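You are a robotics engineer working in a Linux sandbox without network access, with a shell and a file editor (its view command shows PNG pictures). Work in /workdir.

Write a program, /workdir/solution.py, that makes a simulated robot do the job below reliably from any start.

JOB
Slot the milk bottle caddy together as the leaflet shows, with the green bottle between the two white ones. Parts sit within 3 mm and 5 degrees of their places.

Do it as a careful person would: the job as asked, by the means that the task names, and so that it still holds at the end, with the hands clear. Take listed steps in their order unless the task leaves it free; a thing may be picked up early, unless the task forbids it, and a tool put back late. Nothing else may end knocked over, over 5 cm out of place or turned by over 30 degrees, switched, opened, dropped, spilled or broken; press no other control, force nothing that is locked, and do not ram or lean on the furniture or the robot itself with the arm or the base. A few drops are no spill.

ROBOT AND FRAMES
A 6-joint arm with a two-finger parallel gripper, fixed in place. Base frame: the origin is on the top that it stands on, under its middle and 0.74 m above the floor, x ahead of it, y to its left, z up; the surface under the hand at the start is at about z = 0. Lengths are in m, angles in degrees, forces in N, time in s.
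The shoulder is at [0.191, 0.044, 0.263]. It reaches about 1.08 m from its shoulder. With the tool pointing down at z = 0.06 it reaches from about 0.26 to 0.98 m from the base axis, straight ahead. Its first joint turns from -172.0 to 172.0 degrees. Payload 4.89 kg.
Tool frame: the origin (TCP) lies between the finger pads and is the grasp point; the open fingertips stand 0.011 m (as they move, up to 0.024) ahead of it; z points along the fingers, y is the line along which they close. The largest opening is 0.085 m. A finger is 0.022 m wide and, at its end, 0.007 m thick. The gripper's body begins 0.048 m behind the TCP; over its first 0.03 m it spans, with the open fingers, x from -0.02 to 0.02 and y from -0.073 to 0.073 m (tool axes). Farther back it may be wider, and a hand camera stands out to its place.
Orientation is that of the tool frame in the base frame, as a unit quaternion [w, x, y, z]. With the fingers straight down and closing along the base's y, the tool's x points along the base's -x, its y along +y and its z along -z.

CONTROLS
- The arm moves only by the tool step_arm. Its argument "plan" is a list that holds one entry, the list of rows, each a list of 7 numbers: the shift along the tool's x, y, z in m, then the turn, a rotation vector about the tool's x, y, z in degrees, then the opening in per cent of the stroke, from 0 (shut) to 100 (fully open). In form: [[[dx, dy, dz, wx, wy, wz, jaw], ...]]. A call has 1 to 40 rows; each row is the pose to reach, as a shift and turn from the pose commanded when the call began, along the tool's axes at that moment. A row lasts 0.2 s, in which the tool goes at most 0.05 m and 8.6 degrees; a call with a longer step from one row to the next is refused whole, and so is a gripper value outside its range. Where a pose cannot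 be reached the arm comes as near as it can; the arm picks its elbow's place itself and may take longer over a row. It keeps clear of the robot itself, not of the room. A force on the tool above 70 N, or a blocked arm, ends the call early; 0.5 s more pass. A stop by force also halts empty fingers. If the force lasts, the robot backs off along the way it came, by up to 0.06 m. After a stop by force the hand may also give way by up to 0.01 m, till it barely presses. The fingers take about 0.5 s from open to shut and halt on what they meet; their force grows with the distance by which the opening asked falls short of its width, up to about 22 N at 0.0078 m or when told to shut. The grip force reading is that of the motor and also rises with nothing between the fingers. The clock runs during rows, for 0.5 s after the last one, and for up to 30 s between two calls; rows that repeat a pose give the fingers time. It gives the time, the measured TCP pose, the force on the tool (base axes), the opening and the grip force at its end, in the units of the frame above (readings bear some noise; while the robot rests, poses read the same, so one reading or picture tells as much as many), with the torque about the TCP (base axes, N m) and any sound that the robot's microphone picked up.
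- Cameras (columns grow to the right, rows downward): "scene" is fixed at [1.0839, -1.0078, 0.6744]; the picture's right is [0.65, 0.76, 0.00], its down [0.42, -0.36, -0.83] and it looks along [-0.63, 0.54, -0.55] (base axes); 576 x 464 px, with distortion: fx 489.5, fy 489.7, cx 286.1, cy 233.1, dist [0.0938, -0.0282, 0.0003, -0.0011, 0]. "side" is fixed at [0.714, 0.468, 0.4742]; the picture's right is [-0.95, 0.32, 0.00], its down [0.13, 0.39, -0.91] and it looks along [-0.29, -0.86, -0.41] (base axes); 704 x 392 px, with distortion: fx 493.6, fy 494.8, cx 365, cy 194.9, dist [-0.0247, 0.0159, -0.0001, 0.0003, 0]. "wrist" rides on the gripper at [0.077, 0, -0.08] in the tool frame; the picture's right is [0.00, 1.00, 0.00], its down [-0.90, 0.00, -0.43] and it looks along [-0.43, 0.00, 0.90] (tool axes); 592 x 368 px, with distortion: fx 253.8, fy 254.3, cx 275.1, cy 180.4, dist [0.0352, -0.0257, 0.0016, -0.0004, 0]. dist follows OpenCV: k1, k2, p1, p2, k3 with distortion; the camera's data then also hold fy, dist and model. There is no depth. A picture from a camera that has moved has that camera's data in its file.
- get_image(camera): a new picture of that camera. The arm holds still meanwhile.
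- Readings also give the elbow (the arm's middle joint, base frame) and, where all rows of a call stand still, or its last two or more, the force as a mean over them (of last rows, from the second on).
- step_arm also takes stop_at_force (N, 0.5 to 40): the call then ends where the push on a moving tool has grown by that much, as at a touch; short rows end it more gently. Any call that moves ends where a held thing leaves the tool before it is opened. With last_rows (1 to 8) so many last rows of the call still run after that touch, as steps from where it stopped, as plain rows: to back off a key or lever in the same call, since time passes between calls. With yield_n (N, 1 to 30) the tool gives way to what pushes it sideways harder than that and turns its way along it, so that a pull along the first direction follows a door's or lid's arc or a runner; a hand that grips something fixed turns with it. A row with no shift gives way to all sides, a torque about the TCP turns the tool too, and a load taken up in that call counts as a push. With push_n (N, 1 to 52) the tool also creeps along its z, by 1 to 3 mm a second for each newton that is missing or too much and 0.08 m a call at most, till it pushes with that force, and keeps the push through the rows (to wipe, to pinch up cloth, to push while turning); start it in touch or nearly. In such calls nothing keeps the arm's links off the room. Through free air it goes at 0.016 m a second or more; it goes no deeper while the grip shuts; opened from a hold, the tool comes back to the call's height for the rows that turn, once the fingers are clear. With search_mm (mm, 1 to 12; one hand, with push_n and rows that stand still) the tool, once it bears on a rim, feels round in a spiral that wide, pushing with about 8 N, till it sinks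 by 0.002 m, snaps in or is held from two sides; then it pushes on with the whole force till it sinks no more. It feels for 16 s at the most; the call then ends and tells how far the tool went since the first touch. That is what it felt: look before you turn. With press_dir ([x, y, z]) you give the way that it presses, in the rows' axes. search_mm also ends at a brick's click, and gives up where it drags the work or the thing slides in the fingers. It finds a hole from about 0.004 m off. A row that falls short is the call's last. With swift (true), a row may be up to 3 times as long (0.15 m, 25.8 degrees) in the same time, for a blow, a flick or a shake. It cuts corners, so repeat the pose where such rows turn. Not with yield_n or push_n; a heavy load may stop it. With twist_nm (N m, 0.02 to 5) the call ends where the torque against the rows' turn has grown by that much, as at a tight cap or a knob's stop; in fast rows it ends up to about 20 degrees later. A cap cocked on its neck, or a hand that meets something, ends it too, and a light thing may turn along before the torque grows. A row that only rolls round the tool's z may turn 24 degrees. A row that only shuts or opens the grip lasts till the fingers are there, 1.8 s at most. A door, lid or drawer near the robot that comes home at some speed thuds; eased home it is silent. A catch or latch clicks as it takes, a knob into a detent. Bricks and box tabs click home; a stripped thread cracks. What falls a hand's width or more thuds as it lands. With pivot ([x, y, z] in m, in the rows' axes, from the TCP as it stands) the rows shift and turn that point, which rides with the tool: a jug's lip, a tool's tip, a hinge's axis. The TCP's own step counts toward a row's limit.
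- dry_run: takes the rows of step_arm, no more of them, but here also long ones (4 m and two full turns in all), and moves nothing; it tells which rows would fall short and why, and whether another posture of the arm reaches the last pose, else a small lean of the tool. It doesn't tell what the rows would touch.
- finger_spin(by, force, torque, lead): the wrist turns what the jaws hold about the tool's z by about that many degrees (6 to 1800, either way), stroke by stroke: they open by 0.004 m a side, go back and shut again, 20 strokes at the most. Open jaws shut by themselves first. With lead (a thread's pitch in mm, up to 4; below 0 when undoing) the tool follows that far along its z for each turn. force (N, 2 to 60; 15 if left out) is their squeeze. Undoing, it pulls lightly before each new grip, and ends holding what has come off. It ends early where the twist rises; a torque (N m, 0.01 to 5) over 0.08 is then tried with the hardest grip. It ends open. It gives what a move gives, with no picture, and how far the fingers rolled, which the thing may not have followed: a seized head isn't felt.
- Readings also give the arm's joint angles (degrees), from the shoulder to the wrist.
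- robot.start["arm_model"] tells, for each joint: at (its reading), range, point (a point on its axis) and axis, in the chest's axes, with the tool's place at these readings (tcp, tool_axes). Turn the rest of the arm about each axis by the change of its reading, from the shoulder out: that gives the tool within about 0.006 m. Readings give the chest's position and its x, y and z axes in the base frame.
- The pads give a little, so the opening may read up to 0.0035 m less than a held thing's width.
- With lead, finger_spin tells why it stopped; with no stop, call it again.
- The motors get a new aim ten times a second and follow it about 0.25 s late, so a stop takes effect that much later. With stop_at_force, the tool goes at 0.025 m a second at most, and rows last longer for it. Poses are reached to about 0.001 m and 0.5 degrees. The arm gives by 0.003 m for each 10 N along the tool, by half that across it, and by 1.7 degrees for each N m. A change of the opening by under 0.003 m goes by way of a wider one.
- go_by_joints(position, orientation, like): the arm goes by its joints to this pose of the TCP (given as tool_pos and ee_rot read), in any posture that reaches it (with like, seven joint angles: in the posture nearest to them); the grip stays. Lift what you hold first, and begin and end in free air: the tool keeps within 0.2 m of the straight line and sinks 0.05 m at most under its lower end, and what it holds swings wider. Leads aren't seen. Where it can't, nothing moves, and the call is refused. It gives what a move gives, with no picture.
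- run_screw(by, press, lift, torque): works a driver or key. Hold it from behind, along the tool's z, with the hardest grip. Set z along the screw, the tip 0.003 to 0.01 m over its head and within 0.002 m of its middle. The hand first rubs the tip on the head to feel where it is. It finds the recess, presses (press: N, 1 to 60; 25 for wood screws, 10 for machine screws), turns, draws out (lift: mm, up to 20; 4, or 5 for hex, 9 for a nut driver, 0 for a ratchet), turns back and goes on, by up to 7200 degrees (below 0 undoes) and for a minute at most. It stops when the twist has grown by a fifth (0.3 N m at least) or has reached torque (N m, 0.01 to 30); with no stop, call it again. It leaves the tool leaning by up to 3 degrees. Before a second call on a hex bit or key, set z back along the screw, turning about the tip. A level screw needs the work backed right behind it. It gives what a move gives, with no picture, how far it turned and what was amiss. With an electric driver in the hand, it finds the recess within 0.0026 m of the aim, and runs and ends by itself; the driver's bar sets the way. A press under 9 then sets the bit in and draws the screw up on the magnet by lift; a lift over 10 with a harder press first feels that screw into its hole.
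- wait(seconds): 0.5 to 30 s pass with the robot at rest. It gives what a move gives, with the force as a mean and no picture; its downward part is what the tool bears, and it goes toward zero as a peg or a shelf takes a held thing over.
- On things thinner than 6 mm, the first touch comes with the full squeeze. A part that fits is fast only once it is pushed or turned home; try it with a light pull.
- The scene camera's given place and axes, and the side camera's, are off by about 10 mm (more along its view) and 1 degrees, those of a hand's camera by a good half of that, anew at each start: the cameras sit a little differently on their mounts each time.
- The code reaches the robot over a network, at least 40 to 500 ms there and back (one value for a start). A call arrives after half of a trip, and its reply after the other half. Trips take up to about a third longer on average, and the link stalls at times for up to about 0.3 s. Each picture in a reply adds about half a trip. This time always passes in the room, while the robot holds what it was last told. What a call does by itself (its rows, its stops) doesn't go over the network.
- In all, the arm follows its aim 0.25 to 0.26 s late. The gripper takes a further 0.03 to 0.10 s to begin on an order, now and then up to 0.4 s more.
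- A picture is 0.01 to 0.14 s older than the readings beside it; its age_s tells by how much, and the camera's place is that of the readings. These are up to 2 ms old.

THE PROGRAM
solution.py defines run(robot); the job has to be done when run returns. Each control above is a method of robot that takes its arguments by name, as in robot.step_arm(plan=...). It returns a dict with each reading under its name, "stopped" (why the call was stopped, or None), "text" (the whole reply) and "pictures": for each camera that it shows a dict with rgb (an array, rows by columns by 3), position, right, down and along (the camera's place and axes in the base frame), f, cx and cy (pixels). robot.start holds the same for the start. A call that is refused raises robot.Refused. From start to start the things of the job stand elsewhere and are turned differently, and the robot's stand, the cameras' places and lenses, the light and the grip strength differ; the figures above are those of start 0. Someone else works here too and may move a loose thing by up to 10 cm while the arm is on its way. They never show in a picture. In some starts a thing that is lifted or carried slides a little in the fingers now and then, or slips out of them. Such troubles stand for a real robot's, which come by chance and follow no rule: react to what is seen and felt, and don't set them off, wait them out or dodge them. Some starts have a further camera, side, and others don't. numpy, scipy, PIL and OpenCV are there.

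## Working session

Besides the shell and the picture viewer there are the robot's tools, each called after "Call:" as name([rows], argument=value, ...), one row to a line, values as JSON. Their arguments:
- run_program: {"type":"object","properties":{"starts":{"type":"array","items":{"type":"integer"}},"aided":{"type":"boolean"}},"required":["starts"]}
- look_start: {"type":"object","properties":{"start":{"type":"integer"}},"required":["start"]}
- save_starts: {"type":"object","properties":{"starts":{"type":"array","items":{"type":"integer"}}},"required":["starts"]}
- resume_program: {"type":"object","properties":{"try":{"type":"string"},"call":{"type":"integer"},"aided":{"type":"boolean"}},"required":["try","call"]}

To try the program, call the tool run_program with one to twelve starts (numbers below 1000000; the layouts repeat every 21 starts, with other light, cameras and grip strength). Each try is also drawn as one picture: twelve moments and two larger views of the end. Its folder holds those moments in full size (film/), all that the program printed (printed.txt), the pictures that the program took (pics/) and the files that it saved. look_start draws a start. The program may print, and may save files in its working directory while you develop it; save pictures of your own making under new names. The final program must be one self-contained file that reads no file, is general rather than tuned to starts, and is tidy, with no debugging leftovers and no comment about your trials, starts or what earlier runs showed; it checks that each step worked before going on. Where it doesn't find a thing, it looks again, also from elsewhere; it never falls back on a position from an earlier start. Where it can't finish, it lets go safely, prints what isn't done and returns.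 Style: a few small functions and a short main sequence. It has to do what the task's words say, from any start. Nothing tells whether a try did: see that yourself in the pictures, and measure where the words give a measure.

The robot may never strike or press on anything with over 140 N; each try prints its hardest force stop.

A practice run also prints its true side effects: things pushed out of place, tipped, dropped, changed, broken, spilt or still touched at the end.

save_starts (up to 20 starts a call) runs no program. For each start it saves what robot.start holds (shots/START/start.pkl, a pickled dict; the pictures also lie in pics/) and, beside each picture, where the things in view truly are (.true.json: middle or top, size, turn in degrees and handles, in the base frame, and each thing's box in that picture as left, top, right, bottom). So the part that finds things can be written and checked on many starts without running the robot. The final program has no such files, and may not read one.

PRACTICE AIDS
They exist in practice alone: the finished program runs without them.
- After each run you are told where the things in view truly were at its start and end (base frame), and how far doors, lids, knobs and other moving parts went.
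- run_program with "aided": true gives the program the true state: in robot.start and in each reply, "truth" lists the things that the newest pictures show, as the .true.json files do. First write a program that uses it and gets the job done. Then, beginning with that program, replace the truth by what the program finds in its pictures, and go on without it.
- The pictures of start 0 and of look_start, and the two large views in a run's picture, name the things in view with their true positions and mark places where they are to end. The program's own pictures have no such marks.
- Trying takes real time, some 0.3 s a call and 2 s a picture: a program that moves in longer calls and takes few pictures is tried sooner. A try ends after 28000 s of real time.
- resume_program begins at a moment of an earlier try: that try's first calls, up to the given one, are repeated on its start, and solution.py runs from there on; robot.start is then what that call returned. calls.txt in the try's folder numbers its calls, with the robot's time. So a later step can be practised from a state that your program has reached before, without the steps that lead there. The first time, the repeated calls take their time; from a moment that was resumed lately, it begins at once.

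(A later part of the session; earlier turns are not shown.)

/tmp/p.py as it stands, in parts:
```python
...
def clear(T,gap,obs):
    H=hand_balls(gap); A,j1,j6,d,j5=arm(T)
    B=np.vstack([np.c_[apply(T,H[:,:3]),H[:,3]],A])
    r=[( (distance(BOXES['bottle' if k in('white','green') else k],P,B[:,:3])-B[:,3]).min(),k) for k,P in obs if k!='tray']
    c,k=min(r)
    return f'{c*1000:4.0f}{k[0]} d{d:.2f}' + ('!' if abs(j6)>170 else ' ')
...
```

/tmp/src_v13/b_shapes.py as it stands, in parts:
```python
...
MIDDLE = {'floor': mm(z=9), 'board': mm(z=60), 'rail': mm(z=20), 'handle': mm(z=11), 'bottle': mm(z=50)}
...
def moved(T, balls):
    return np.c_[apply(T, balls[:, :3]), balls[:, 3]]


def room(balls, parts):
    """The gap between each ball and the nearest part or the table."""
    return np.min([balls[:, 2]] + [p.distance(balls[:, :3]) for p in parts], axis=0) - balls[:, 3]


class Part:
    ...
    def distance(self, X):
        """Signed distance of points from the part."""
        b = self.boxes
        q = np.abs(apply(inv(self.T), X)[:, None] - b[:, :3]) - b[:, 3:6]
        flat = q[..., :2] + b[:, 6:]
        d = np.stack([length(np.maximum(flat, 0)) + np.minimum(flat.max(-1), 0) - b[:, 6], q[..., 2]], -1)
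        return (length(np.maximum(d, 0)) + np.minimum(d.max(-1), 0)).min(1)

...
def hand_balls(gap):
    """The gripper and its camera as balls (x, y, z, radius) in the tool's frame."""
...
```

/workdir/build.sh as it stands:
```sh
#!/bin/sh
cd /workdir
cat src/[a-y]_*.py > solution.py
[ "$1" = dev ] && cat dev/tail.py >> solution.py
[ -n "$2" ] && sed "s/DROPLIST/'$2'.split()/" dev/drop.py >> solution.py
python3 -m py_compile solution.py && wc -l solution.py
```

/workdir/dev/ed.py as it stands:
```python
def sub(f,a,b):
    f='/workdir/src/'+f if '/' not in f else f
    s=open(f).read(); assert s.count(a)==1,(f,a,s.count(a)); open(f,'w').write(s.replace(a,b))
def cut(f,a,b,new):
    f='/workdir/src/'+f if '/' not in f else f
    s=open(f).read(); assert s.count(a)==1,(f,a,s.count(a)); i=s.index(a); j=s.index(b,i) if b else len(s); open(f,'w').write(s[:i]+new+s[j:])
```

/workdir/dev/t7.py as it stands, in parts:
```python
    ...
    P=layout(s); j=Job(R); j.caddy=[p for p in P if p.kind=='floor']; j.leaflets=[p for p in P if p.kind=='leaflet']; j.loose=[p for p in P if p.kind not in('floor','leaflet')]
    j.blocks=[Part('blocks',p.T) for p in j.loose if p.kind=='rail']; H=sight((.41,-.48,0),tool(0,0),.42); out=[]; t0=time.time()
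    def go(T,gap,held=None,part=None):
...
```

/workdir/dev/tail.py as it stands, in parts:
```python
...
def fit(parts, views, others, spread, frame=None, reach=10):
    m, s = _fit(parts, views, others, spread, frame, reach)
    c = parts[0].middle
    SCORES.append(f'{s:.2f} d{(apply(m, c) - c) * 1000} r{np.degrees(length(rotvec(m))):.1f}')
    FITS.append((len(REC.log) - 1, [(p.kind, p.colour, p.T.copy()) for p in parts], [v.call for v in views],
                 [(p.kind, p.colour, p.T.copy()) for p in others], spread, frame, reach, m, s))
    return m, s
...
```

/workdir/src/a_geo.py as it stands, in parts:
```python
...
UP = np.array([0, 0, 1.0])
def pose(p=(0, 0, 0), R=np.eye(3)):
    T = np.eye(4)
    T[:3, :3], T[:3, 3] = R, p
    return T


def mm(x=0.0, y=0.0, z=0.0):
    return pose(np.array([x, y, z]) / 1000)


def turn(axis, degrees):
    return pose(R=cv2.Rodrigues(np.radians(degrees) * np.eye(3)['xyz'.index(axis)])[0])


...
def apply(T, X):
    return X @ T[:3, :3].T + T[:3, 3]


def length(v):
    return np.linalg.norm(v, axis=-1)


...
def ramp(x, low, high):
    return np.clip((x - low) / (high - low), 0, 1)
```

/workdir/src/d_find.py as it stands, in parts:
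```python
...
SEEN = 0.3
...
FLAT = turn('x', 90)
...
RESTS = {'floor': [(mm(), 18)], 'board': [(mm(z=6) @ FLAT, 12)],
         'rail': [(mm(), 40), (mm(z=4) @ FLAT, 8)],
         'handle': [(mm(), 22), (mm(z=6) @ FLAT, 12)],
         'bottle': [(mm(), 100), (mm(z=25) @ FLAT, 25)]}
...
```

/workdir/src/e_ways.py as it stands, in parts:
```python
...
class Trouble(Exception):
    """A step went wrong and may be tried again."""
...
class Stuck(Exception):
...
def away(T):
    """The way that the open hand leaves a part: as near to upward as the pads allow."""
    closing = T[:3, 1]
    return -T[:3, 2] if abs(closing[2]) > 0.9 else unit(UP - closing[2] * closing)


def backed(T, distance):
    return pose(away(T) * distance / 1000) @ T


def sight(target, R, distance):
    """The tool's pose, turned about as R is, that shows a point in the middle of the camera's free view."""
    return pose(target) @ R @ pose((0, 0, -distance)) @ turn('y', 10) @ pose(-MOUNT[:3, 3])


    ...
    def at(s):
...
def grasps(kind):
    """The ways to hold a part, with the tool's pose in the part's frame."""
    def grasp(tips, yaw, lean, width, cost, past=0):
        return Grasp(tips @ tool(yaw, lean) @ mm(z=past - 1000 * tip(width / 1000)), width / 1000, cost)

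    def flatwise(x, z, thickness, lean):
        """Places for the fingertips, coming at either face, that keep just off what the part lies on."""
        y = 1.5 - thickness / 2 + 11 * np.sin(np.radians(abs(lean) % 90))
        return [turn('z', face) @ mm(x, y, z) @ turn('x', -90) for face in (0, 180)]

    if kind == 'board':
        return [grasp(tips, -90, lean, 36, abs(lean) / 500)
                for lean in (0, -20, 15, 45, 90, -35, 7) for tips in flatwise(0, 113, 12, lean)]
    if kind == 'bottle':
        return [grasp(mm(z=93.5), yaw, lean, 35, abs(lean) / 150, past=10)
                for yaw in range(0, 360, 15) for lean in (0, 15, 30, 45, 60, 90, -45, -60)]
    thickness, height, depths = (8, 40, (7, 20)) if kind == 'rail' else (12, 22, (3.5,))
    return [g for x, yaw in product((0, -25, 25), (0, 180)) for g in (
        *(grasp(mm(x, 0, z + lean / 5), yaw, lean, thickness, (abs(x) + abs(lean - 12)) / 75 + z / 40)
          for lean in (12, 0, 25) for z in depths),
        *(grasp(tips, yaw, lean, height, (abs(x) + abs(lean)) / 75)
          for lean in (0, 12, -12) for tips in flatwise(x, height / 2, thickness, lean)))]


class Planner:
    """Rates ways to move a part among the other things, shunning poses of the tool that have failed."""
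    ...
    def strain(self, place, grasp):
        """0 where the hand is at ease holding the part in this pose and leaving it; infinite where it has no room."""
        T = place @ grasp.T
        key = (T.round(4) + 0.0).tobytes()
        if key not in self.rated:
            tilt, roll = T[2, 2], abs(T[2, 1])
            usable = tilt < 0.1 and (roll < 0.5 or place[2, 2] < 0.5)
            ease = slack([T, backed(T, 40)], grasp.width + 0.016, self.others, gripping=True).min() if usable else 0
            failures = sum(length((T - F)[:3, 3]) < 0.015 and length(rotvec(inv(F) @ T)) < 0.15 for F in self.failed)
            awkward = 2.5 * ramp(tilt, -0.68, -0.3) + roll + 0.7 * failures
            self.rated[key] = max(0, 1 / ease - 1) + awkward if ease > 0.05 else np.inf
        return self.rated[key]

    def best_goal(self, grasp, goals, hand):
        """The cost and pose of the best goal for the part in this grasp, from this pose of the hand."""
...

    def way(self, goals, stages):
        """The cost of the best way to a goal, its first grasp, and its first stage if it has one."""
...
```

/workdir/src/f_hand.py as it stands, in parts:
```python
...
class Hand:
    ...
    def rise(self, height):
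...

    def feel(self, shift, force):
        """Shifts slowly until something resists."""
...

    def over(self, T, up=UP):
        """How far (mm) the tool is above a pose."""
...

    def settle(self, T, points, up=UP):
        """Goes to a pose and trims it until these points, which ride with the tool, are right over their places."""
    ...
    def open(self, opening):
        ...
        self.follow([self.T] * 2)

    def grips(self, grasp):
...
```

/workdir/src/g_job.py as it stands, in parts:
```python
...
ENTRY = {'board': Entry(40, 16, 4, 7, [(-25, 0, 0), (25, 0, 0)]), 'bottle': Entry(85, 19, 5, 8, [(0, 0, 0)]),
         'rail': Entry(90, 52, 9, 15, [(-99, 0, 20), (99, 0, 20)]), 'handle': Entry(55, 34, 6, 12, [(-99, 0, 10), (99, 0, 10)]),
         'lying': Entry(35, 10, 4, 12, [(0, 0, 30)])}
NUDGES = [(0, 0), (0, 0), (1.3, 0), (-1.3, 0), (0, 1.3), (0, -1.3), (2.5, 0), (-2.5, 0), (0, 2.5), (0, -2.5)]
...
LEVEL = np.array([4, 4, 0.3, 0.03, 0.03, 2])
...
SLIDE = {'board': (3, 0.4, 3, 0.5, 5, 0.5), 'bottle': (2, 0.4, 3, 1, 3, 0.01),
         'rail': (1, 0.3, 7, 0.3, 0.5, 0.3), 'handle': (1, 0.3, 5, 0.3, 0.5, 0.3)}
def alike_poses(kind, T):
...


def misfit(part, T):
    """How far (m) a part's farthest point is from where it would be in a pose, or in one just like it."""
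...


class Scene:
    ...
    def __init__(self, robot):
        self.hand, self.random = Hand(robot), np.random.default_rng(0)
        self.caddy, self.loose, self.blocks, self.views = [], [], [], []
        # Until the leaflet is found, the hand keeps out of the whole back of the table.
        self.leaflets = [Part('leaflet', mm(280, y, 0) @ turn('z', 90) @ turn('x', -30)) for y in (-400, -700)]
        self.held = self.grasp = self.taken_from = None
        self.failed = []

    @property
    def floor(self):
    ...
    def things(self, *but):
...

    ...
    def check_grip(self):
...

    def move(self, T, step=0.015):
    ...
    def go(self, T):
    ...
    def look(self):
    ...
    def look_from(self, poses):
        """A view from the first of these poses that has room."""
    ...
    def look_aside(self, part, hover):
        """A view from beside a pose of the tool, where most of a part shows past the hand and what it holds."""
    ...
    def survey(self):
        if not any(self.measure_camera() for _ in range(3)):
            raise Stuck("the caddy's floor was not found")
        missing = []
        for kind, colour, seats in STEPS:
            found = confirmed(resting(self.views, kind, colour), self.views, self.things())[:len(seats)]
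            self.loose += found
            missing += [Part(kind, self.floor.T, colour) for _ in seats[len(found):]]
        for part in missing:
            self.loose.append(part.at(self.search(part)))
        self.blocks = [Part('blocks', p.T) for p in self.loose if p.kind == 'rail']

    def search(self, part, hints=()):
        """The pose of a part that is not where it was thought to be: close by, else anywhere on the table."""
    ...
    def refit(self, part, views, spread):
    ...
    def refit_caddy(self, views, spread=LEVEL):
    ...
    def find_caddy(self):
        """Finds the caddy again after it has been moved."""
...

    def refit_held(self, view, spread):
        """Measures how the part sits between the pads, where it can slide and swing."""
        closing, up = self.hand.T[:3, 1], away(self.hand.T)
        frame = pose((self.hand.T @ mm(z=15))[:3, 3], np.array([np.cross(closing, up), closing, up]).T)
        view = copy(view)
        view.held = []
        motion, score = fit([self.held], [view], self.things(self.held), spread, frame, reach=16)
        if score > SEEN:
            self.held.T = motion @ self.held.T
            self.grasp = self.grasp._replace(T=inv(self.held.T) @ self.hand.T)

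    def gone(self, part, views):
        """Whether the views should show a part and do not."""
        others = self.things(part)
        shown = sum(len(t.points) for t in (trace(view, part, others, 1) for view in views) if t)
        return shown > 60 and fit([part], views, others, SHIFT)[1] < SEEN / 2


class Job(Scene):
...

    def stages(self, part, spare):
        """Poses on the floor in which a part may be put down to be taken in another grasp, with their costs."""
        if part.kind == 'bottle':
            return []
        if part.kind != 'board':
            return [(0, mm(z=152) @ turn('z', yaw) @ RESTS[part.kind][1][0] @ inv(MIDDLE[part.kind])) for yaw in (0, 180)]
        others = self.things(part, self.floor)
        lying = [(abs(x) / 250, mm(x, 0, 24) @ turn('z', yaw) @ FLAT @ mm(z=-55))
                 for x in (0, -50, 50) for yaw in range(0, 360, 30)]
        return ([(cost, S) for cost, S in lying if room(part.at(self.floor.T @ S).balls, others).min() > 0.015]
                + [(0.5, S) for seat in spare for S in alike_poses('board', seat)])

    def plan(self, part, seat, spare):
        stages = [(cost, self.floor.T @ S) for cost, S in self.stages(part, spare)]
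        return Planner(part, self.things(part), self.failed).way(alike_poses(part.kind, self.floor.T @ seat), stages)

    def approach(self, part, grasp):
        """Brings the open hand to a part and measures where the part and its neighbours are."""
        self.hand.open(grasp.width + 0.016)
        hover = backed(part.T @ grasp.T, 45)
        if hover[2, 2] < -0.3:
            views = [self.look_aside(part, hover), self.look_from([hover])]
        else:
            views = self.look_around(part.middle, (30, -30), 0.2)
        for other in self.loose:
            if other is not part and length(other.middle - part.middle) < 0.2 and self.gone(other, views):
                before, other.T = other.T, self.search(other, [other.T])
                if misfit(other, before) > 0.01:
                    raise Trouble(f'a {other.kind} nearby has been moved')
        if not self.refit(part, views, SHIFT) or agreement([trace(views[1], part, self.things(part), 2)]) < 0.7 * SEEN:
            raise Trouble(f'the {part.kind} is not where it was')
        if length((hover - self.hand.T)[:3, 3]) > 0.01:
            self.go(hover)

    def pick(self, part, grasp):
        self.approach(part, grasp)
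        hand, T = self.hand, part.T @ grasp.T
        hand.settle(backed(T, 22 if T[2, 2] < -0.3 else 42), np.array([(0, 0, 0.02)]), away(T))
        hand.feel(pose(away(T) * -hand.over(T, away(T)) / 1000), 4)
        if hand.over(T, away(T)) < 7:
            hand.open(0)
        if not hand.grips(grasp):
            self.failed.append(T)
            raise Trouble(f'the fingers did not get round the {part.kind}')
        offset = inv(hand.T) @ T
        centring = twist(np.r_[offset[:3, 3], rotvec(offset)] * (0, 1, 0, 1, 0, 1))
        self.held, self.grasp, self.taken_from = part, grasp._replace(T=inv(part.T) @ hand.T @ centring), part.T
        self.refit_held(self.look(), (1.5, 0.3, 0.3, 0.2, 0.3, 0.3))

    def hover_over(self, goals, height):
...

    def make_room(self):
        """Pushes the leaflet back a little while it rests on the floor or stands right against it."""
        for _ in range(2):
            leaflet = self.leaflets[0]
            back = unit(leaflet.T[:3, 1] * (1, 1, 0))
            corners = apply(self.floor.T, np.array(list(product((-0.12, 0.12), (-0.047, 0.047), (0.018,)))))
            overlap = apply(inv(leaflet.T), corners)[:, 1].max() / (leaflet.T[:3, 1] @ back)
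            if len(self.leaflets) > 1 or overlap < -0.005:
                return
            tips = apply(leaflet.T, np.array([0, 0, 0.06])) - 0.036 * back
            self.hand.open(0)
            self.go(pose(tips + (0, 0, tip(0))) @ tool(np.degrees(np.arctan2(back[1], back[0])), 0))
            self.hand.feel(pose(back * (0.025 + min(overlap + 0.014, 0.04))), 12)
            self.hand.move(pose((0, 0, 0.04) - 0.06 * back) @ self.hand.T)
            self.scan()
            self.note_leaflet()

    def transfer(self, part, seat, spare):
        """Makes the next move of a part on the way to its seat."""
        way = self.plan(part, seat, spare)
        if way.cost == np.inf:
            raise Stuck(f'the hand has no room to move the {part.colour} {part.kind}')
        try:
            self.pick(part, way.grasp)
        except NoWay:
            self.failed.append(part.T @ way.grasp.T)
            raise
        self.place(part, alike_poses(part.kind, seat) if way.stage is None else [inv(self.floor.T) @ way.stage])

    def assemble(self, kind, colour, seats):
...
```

```bash
cd /workdir && cp -r src /tmp/src_v15 && python3 - <<'E'
exec(open('dev/ed.py').read())
sub('e_ways.py',"""        return [grasp(mm(z=93.5), yaw, lean, 35, abs(lean) / 150, past=10)
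                for yaw in range(0, 360, 15) for lean in (0, 15, 30, 45, 60, 90, -45, -60)]
""","""        return [grasp(mm(z=z), yaw, lean, width, abs(lean) / 150, past=10) for yaw in range(0, 360, 15)
                for z, width, leans in ((93.5, 35, (0, 15, 30, 45, 60, 90, -45)), (46, 50, (45, 60, 90, -45, -60)))
                for lean in leans]
""")
sub('e_ways.py',"""            awkward = 2.5 * ramp(tilt, -0.68, -0.3) + roll + 0.7 * failures
""","""            swing = self.part.kind == 'bottle' and length((T - place @ MIDDLE['bottle'])[:2, 3]) > 0.035
            awkward = 2.5 * ramp(tilt, -0.68, -0.3) + roll + 3 * swing + 0.7 * failures
""")
cut('g_job.py',"    def refit_held(self","    def gone(",'''    def refit_held(self, view):
        """Measures how the part sits between the pads, where it can slide and swing."""
        closing, up, spread = self.hand.T[:3, 1], away(self.hand.T), SLIDE[self.held.kind]
        frame = pose((self.hand.T @ mm(z=12))[:3, 3], np.array([np.cross(closing, up), closing, up]).T)
        view, best, T = copy(view), 0, self.held.T
        view.held = []
        for step in sorted(range(-16, 17, 2), key=abs):
            part = self.held.at(frame @ turn('y', step * spread[4]) @ inv(frame) @ self.held.T)
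            motion, score = fit([part], [view], self.things(self.held), spread, frame, reach=16)
            if score - 0.04 * bool(step) > best:
                best, T = score - 0.04 * bool(step), motion @ part.T
            if best > 1.4 * SEEN:
                break
        if best < 0.7 * SEEN:
            raise Trouble(f'the {self.held.kind} is not seen in the hand')
        self.held.T, self.grasp = T, self.grasp._replace(T=inv(T) @ self.hand.T)

''')
cut('g_job.py',"    def stages(self","    def approach(",'''    def stages(self, part, spare):
        """Poses in which a part may be put down to be taken in another grasp, with their costs."""
        floor, others = self.floor.T, self.things(part, self.floor)
        if part.kind == 'bottle':
            return [(length(spot - part.middle), T)
                    for spot in self.free_spots(part)[:3] for T in alike_poses('bottle', pose(spot))]
        if part.kind != 'board':
            across = RESTS[part.kind][1][0] @ inv(MIDDLE[part.kind])
            return [(0, floor @ mm(z=152) @ turn('z', yaw) @ across) for yaw in (0, 180)]
        lying = [(abs(x) / 250, floor @ mm(x, 0, 24) @ turn('z', yaw) @ FLAT @ mm(z=-55))
                 for x in (0, -50, 50) for yaw in range(0, 360, 30)]
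        return ([(cost, T) for cost, T in lying if room(part.at(T).balls, others).min() > 0.015]
                + [(0.5, T) for seat in spare for T in alike_poses('board', floor @ seat)])

    def free_spots(self, part):
        """The level places that boards and bottles have left, the roomiest first."""
        def width(spot):
            return min(p.distance(spot[None] + 0.03 * UP)[0] for p in self.things(part))
        return sorted((spot for spot in self.spots if width(spot) > 0.04), key=width, reverse=True)

    def plan(self, part, seat, spare):
        goals = alike_poses(part.kind, self.floor.T @ seat)
        return Planner(part, self.things(part), self.failed).way(goals, self.stages(part, spare))

''')
sub('g_job.py',"""        self.refit_held(self.look(), (1.5, 0.3, 0.3, 0.2, 0.3, 0.3))
""","""        motion, score = fit([part], [self.look(False)], self.things(part), (1.5, 0.3, 0.3, 0.2, 0.3, 0.3))
""") if 0 else None
E
grep -n "refit_held" src/g_job.py
```

```text
195:    def refit_held(self, view):
277:        self.refit_held(self.look(), (1.5, 0.3, 0.3, 0.2, 0.3, 0.3))
288:            self.refit_held(views[1], SLIDE[self.held.kind])
300:            self.refit_held(view, SLIDE[part.kind])
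```

```bash
cd /workdir && python3 - <<'E'
exec(open('dev/ed.py').read())
cut('g_job.py',"    def refit_held(self","    def gone(",'''    def refit_held(self, view, spread):
        """Measures how the part sits between the pads, where it can slide and swing. False if it is not seen."""
        closing, up = self.hand.T[:3, 1], away(self.hand.T)
        frame = pose((self.hand.T @ mm(z=12))[:3, 3], np.array([np.cross(closing, up), closing, up]).T)
        view, best, T = copy(view), 0, self.held.T
        view.held = []
        for step in sorted(range(-16, 17, 2), key=abs):
            part = self.held.at(frame @ turn('y', step * spread[4]) @ inv(frame) @ self.held.T)
            motion, score = fit([part], [view], self.things(self.held), spread, frame, reach=16)
            if score - 0.04 * bool(step) > best:
                best, T = score - 0.04 * bool(step), motion @ part.T
            if best > 1.4 * SEEN:
                break
        if best > 0.8 * SEEN:
            self.held.T, self.grasp = T, self.grasp._replace(T=inv(T) @ self.hand.T)
        return best > 0.8 * SEEN

''')
cut('g_job.py',"        self.refit_held(self.look(), (1.5","    def make_room(",'''        self.refit_held(self.look(), (1.5, 0.3, 0.3, 0.2, 0.3, 0.3))
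        self.move(mm(z=30) @ hand.T, 0.008)

    def hover_over(self, goals, height):
        """Carries the held part over the best of these poses on the floor, and checks where the floor is."""
        for _ in range(4):
            planner = Planner(self.held, self.things(self.held), self.failed)
            cost, T = planner.best_goal(self.grasp, [self.floor.T @ S for S in goals], self.hand.T)
            if cost == np.inf:
                break
            goal, hover = inv(self.floor.T) @ T, mm(z=height) @ T @ self.grasp.T
            views = [self.look_aside(self.floor, hover), self.look_from([hover])]
            if not self.refit_held(views[1], SLIDE[self.held.kind]):
                break
            if not self.refit_caddy(views):
                self.find_caddy()
            elif misfit(self.held, mm(z=height) @ self.floor.T @ goal) < 0.015:
                return goal
        raise Trouble(f'the {self.held.kind} cannot be brought over its place')

    def lower(self, goal, entry):
        """Lines the held part up and lowers it; where it lands on a rim, tries again a little aside."""
        hand, part = self.hand, self.held
        for attempt, nudge in enumerate(NUDGES):
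            self.move(mm(z=entry.lined_up) @ self.floor.T @ goal @ self.grasp.T, 0.008)
            view = self.look()
            self.refit_held(view, SLIDE[part.kind])
            if not self.refit_caddy([view], LEVEL / 4) and self.gone(self.floor, [view]):
                raise Trouble('the caddy has been moved')
            T = self.floor.T @ mm(*nudge) @ goal @ self.grasp.T
            hand.settle(mm(z=entry.lined_up) @ T, apply(inv(self.grasp.T), np.divide(entry.points, 1000)))
            hand.feel(mm(z=-hand.over(T) - 7), 8)
            self.check_grip()
            if hand.over(T) < (entry.caught if attempt else entry.seated):
                return
            hand.rise(entry.lined_up - hand.over(T))
        self.failed.append(T)
        raise Trouble(f'the {part.kind} does not go in')

    def release(self):
        """Opens the hand and takes it clear."""
        self.held = None
        self.hand.open(max(self.hand.gap + 0.012, self.hand.opening))
        with suppress(NoWay):
            self.hand.move(backed(self.hand.T, 45), 0.008)

    def place(self, part, goals):
        """Puts the held part into the best of these poses on the floor."""
        lying = abs(goals[0][2, 2]) < 0.5
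        entry = ENTRY['lying' if lying else part.kind]
        goal = self.hover_over(goals, entry.hover)
        self.lower(goal, entry)
        part.T = self.floor.T @ goal
        self.release()
        if not lying:
            views = [self.look(), self.look_aside(part, self.hand.T)]
            self.refit_caddy(views)
            part.T = self.floor.T @ goal
            if not self.refit(part, views, (1.5, 1.5, 6, 2, 2, 1)):
                raise Trouble(f'the {part.kind} is not seen in its seat')

    def set_down(self, T):
        """Puts the held part down in this pose on the table."""
        self.go(mm(z=35) @ T @ self.grasp.T)
        self.refit_held(self.look(), SLIDE[self.held.kind])
        self.move(mm(z=15) @ T @ self.grasp.T, 0.008)
        self.hand.feel(mm(z=-25), 5)
        self.check_grip()
        self.release()

    def let_go(self):
        """Frees the hand. What it still holds is put back or on a free spot; what it has lost is taken to have fallen."""
        if self.held and self.hand.grips(self.grasp):
            part = self.held
            drop = -UP * room(part.balls, []).min()
            spare = [pose(spot - part.middle * (1, 1, 0) + drop) @ part.T for spot in self.free_spots(part)]
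            for T in [self.taken_from] + spare:
                with suppress(NoWay):
                    return self.set_down(T)
            self.hand.feel(pose(drop), 5)
        if self.held:
            self.held.T = pose(-UP * room(self.held.balls, []).min()) @ self.held.T
        return self.release()

''')
sub('g_job.py',"""        self.place(part, alike_poses(part.kind, seat) if way.stage is None else [inv(self.floor.T) @ way.stage])
""","""        if way.stage is None:
            self.place(part, alike_poses(part.kind, seat))
        elif part.kind == 'bottle':
            self.set_down(way.stage)
        else:
            self.place(part, [inv(self.floor.T) @ way.stage])
""")
sub('g_job.py',"""        self.blocks = [Part('blocks', p.T) for p in self.loose if p.kind == 'rail']
""","""        self.blocks = [Part('blocks', p.T) for p in self.loose if p.kind == 'rail']
        self.spots = [p.middle * (1, 1, 0) + 0.003 * UP for p in self.loose if p.kind in ('board', 'bottle')]
""")
sub('g_job.py',"""        self.failed = []

""","""        self.spots, self.failed = [], []

""")
s=open('dev/t7.py').read()
s=s.replace("; H=sight(","; j.spots=[p.middle*(1,1,0)+.003*UP for p in j.loose if p.kind in('board','bottle')]; H=sight(")
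open('dev/t7.py','w').write(s)
E
cat > /tmp/self.py <<'E'
exec(open('/workdir/dev/lab.py').read())
p=Part('bottle',np.eye(4))
for g in grasps('bottle')[:12]:
    b=moved(g.T,hand_balls(g.width)); d=p.distance(b[:,:3])-b[:,3]
    print(g.width,np.degrees(np.arccos(-g.T[2,2])).round(), (d[b[:,3]>0.0070].min()*1000).round(1), (g.T[:3,3]*1000).round(1))
E
OMP_NUM_THREADS=1 python3 /tmp/self.py; nproc
for s in 1 2 3 4; do OMP_NUM_THREADS=1 python3 dev/t7.py "[1,4,5,7,9,12]" $s > /tmp/o$s.txt 2>&1 & done; wait; cat /tmp/o[1-4].txt | cut -c1-330
```

```text
0.035 0.0 20.5 [ -0.    0.  106.9]
0.035 15.0 18.9 [  3.5   0.  106.5]
0.035 30.0 17.0 [  6.7   0.  105.1]
0.035 45.0 15.6 [  9.5   0.  103. ]
0.035 60.0 15.5 [ 11.6   0.  100.2]
0.035 90.0 14.3 [13.4  0.  93.5]
0.035 45.0 15.6 [ -9.5   0.  103. ]
0.05 45.0 4.6 [ 7.9  0.  53.9]
0.05 60.0 8.2 [ 9.7  0.  51.6]
0.05 90.0 13.7 [11.2  0.  46. ]
0.05 45.0 4.6 [-7.9  0.  53.9]
0.05 60.0 8.2 [-9.7  0.  51.6]
2
Still running in the background as job /tmp/bash_jobs.1000/5d66c5e1deb4 (pid 2746).
```

```bash
cat /tmp/o[1-4].txt | cut -c1-330; ps aux | grep t7 | head
```

```text
1 155 boa 45>45|boa 45>45|rai~ 0>0|rai 90>25|STUCK rail [ 0.25 -0.16] False|bot 45>45|bot 0>0|bot 30>60|bot 0>0|bot 45>45|bot 0>0|han~ 12>12 !0.1,0.1|han 90>25
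4 155 boa~ 20>20|boa 45>45|boa~ 0>0|boa 45>45|rai~ 12>12|rai 90>25 !0.1,|rai~ 0>0|rai 90>25 !0.1,|bot 45>45|bot 0>0|bot 45>45|bot 0>0|bot 47>45|bot 0>0|han~ 12>12|han 90>25 !-9.0,
5 130 boa~ 0>0 !,0.2|boa 45>45|boa~ 20>20|boa 45>45|rai~ 0>0|rai 90>12|rai~ 0>0|rai 90>12|bot 15>90|bot 33>60|bot 0>0|bot 45>45|bot 0>0|han~ 0>0|han 90>0
7 133 boa 45>45|boa~ 20>20|boa 45>45|rai~ 0>0|rai 90>12|rai~ 0>0|rai 90>12|bot 33>60|bot 0>0|bot 33>60|bot 0>0|bot 30>60|bot 0>0|han~ 0>0|han 90>12
1 180 boa~ 0>0|boa 45>45|boa~ 0>0|boa 45>45|rai~ 0>0|rai 90>25|rai~ 0>0|rai 90>25|bot 33>60|bot 0>0|bot 30>60|bot 0>0|bot 45>45|bot 0>0|han~ 0>0|han 90>25
4 142 STUCK board [ 0.32 -0.73] False|boa~ 7>7|boa 45>45|STUCK rail [ 0.22 -0.13] False|rai~ 0>0|rai 90>25 !0.1,|bot 45>45|bot 0>0|bot 33>60|bot 0>0|bot 52>45|bot 0>0|han~ 12>12|han 90>25 !-9.0,
5 122 boa~ 0>0|boa 45>45|boa~ 35>35|boa 45>45|STUCK rail [ 0.47 -0.39] False|rai~ 0>0|rai 90>12|bot 45>45|bot 0>0|bot 47>45|bot 0>0|bot 41>60|bot 0>0|han~ 12>12|han 90>0
7 121 boa~ 0>0|boa 45>45|boa~ 0>0|boa 45>45|rai~ 0>0|rai 90>12|rai~ 0>0|rai 90>12|bot 52>45|bot 0>0|bot 33>60|bot 0>0|bot 0>90|han~ 0>0|han 90>12
1 167 boa 45>45|boa~ 0>0|boa 45>45|rai~ 12>12 !,0.3|rai 90>25|rai~ 12>12|rai 90>25|bot 47>45|bot 0>0|bot 33>60|bot 0>0|bot 30>60|bot 0>0|han~ 0>0|han 90>25
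4 162 boa 45>45|boa~ 0>0|boa 45>45|rai~ 0>0|rai 90>25 !0.1,|rai~ 0>0|rai 90>25 !0.1,|bot 47>45|bot 0>0|bot 33>60|bot 0>0|bot 33>60|bot 0>0|han~ 0>0|han 90>25 !-9.0,
5 134 boa~ 0>0|boa 45>45|boa 45>45|rai~ 12>12|rai 90>12|rai~ 0>0|rai 90>12|bot 45>45|bot 0>0|bot 45>45|bot 0>0|bot 30>60|bot 0>0|han~ 0>0|han 90>0
7 117 boa~ 20>20|boa 45>45|boa~ 0>0|boa 45>45|rai~ 12>12|rai 90>12|rai~ 12>12|rai 90>12|bot 45>45|bot 0>0|bot 45>45|bot 0>0|bot 47>45|bot 0>0|han~ 12>12|han 90>12
1 156 STUCK board [ 0.32 -0.56] False|boa~ 20>20|boa 45>45|rai~ 0>0|rai 90>25|rai~ 0>0|rai 90>25|bot 47>45|bot 0>0|bot 47>45|bot 0>0|bot 45>45|bot 0>0|han~ 12>12|han 90>25
4 156 boa~ 20>20|boa 45>45|boa~ 20>20|boa 45>45|rai~ 0>0|rai 90>25 !0.1,|rai~ 12>12|rai 90>25 !0.1,|bot 45>45|bot 0>0|bot 41>60|bot 0>0|bot 45>45|bot 0>0|han~ 0>0|han 90>25 !-9.0,
5 123 boa~ 20>20|boa 45>45|boa~ 20>20|boa 45>45|rai~ 0>0|rai 90>12|rai~ 12>12|rai 90>12|bot 45>45|bot 0>0|bot 45>45|bot 0>0|bot 30>60|bot 0>0|han~ 0>0|han 90>0
7 138 boa~ 35>35|boa 45>45|boa~ 20>20|boa 45>45|rai~ 0>0|rai 90>12|rai~ 12>12|rai 90>12|bot 47>45|bot 0>0|bot 41>60|bot 0>0|bot 52>45|bot 0>0|han~ 0>0|han 90>12
agent     2775  0.0  0.0   4320  2692 ?        S    18:37   0:00 grep t7
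```

```bash
kill -- -$(cat /tmp/bash_jobs.1000/5d66c5e1deb4/pid); cd /workdir && ./build.sh dev "board board bottle bottle bottle"
```

```text
1357 solution.py
```

Call:
run_program(starts=[7,9,10,15], aided=true)

```text
start 7: the program ran to its end; ended at 1063 s after 533 calls; force stops 0; side effects: caddy bottle1 broken; picture: runs/016_start7/film.png
truly, at the start (base frame, m): caddy floor middle [0.364, -0.418, 0.009], turned 74.0 degrees; caddy end board middle [0.357, -0.786, 0.01], turned 96.0 degrees; caddy side rail middle [0.393, -0.062, 0.024], turned 175.0 degrees; caddy end board middle [0.344, -0.659, 0.01], turned 96.0 degrees; caddy side rail middle [0.398, -0.002, 0.024], turned 175.0 degrees; caddy handle middle [0.387, -0.129, 0.015], turned 175.0 degrees; white milk bottle middle [0.511, -0.616, 0.054], turned -53.0 degrees; green milk bottle middle [0.514, -0.792, 0.054], turned -174.0 degrees; white milk bottle middle [0.506, -0.708, 0.054], turned -174.0 degrees; caddy leaflet middle [0.049, -0.447, 0.133], turned 81.0 degrees; caddy rail tray middle [0.394, -0.042, 0.009], turned 85.0 degrees
truly, at the end (base frame, m): caddy floor middle [0.316, -0.4, 0.009], turned 52.0 degrees; caddy end board middle [0.376, -0.322, 0.079], turned -38.0 degrees; caddy side rail middle [0.289, -0.38, 0.05], turned -128.0 degrees; caddy end board middle [0.255, -0.478, 0.079], turned 142.0 degrees; caddy side rail middle [0.342, -0.421, 0.05], turned -128.0 degrees; caddy handle middle [0.316, -0.401, 0.138], turned -128.0 degrees; white milk bottle middle [0.28, -0.447, 0.056], turned -44.0 degrees; green milk bottle middle [0.81, -8.816, -60.745], turned 57.0 degrees; white milk bottle middle [0.353, -0.353, 0.056], turned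 25.0 degrees; caddy board tray middle [0.411, -0.717, 0.007], turned 96.0 degrees; caddy leaflet middle [0.049, -0.447, 0.133], turned 81.0 degrees
Trying again: the board is not where it was.
Trying again: the board slipped out of the fingers.
Trying again: the board slipped out of the fingers.
Trying again: the bottle slipped out of the fingers.
Trying again: the bottle slipped out of the fingers.
Trying again: the bottle slipped out of the fingers.
Trying again: the bottle slipped out of the fingers.
STUCK a green bottle was not found
The caddy is together.
calls 534 t 1062 cpu 120

start 9: the program ran to its end; ended at 1423 s after 774 calls; force stops 0; side effects: none; picture: runs/016_start9/film.png
truly, at the start (base frame, m): caddy floor middle [0.438, -0.421, 0.009], turned -28.0 degrees; caddy end board middle [0.336, -0.799, 0.01], turned 91.0 degrees; caddy side rail middle [0.419, -0.089, 0.024], turned -174.0 degrees; caddy end board middle [0.333, -0.671, 0.01], turned 91.0 degrees; caddy side rail middle [0.413, -0.029, 0.024], turned -174.0 degrees; caddy handle middle [0.457, -0.15, 0.015], turned 170.0 degrees; white milk bottle middle [0.489, -0.646, 0.054], turned -179.0 degrees; green milk bottle middle [0.472, -0.817, 0.054], turned -165.0 degrees; white milk bottle middle [0.491, -0.731, 0.054], turned -179.0 degrees; caddy rail tray middle [0.419, -0.069, 0.009], turned 96.0 degrees
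truly, at the end (base frame, m): caddy floor middle [0.438, -0.422, 0.009], turned -28.0 degrees; caddy end board middle [0.351, -0.375, 0.079], turned 61.0 degrees; caddy side rail middle [0.454, -0.393, 0.05], turned 151.0 degrees; caddy end board middle [0.525, -0.47, 0.079], turned 61.0 degrees; caddy side rail middle [0.422, -0.452, 0.05], turned 151.0 degrees; caddy handle middle [0.44, -0.421, 0.158], turned -32.0 degrees; white milk bottle middle [0.491, -0.452, 0.056], turned 45.0 degrees; green milk bottle middle [0.438, -0.423, 0.056], turned 97.0 degrees; white milk bottle middle [0.371, -0.507, 0.025], turned 66.0 degrees; caddy board tray middle [0.396, -0.733, 0.007], turned 91.0 degrees; caddy leaflet middle [0.148, -0.385, 0.133], turned 81.0 degrees
Trying again: stopped in row 4: the held thing left the tool; the commanded pose is now the measured one.
Trying again: the board slipped out of the fingers.
Trying again: the board slipped out of the fingers.
Trying again: the bottle slipped out of the fingers.
Trying again: the bottle slipped out of the fingers.
Trying again: the camera cannot be brought into place.
Trying again: the bottle is not where it was.
Trying again: the camera cannot be brought into place.
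Trying again: the camera cannot be brought into place.
Trying again: the camera cannot be brought into place.
Trying again: the camera cannot be brought into place.
Trying again: the camera cannot be brought into place.
STUCK the white bottle did not go into its seat
Trying again: the bottle slipped out of the fingers.
Trying again: the handle cannot be brought over its place.
Trying again: stopped in row 9: the held thing left the tool; the commanded pose is now the measured one.
Trying again: the handle cannot be brought over its place.
STUCK the hand has no room to move the oak handle
Not finished: not seen in its seat: white rail, green bottle. Still loose: nothing
calls 775 t 1423 cpu 199

start 10: the program ran to its end; ended at 971 s after 533 calls; force stops 0; side effects: none; picture: runs/016_start10/film.png
truly, at the start (base frame, m): caddy floor middle [0.329, -0.411, 0.009], turned 63.0 degrees; caddy end board middle [0.352, -0.846, 0.01], turned 90.0 degrees; caddy side rail middle [0.395, -0.085, 0.024], turned -177.0 degrees; caddy end board middle [0.351, -0.718, 0.01], turned 90.0 degrees; caddy side rail middle [0.392, -0.026, 0.024], turned -177.0 degrees; caddy handle middle [0.382, -0.122, 0.015], turned -171.0 degrees; white milk bottle middle [0.526, -0.518, 0.05], turned -150.0 degrees; green milk bottle middle [0.508, -0.866, 0.054], turned -180.0 degrees; white milk bottle middle [0.492, -0.708, 0.054], turned 83.0 degrees; caddy rail tray middle [0.394, -0.066, 0.009], turned 93.0 degrees
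truly, at the end (base frame, m): caddy floor middle [0.329, -0.411, 0.009], turned 62.0 degrees; caddy end board middle [0.375, -0.323, 0.079], turned -28.0 degrees; caddy side rail middle [0.359, -0.426, 0.05], turned -118.0 degrees; caddy end board middle [0.283, -0.498, 0.079], turned -28.0 degrees; caddy side rail middle [0.299, -0.395, 0.05], turned -118.0 degrees; caddy handle middle [0.329, -0.411, 0.138], turned -118.0 degrees; white milk bottle middle [0.301, -0.464, 0.056], turned -108.0 degrees; green milk bottle middle [0.329, -0.41, 0.056], turned 123.0 degrees; white milk bottle middle [0.356, -0.358, 0.056], turned 128.0 degrees; caddy board tray middle [0.412, -0.784, 0.007], turned 91.0 degrees; caddy leaflet middle [0.064, -0.588, 0.133], turned 93.0 degrees
Trying again: the board slipped out of the fingers.
Trying again: the arm has no clear way.
Trying again: the rail cannot be brought over its place.
Trying again: the bottle slipped out of the fingers.
Trying again: the bottle slipped out of the fingers.
Trying again: the bottle slipped out of the fingers.
The caddy is together.
calls 534 t 971 cpu 115

start 15: the program ran to its end; ended at 792 s after 527 calls; force stops 0; side effects: none; picture: runs/016_start15/film.png
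truly, at the start (base frame, m): caddy floor middle [0.451, -0.347, 0.009], turned 17.0 degrees; caddy end board middle [0.342, -0.814, 0.01], turned 88.0 degrees; caddy side rail middle [0.402, -0.116, 0.024], turned -178.0 degrees; caddy end board middle [0.346, -0.686, 0.01], turned 88.0 degrees; caddy side rail middle [0.4, -0.056, 0.024], turned -178.0 degrees; caddy handle middle [0.353, -0.212, 0.016], turned 3.0 degrees; white milk bottle middle [0.521, -0.564, 0.05], turned -92.0 degrees; green milk bottle middle [0.479, -0.836, 0.054], turned -165.0 degrees; white milk bottle middle [0.508, -0.697, 0.054], turned -59.0 degrees; caddy rail tray middle [0.401, -0.096, 0.009], turned 92.0 degrees; caddy leaflet middle [0.087, -0.468, 0.133], turned 94.0 degrees
truly, at the end (base frame, m): caddy floor middle [0.451, -0.348, 0.009], turned 16.0 degrees; caddy end board middle [0.546, -0.321, 0.079], turned -74.0 degrees; caddy side rail middle [0.442, -0.316, 0.05], turned -164.0 degrees; caddy end board middle [0.356, -0.375, 0.079], turned 106.0 degrees; caddy side rail middle [0.46, -0.381, 0.05], turned -164.0 degrees; caddy handle middle [0.451, -0.348, 0.138], turned 16.0 degrees; white milk bottle middle [0.393, -0.364, 0.056], turned -138.0 degrees; green milk bottle middle [0.451, -0.349, 0.056], turned -164.0 degrees; white milk bottle middle [0.51, -0.332, 0.056], turned -24.0 degrees; caddy board tray middle [0.405, -0.751, 0.007], turned 88.0 degrees; caddy rail tray middle [0.401, -0.094, 0.009], turned 91.0 degrees
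Trying again: the board slipped out of the fingers.
Trying again: the board slipped out of the fingers.
Trying again: stopped in row 4: the held thing left the tool; the commanded pose is now the measured one.
Trying again: the bottle slipped out of the fingers.
Trying again: stopped in row 4: the held thing left the tool; the commanded pose is now the measured one.
Trying again: the bottle slipped out of the fingers.
Trying again: the bottle slipped out of the fingers.
Trying again: the fingers did not get round the handle.
The caddy is together.
calls 528 t 792 cpu 116
```

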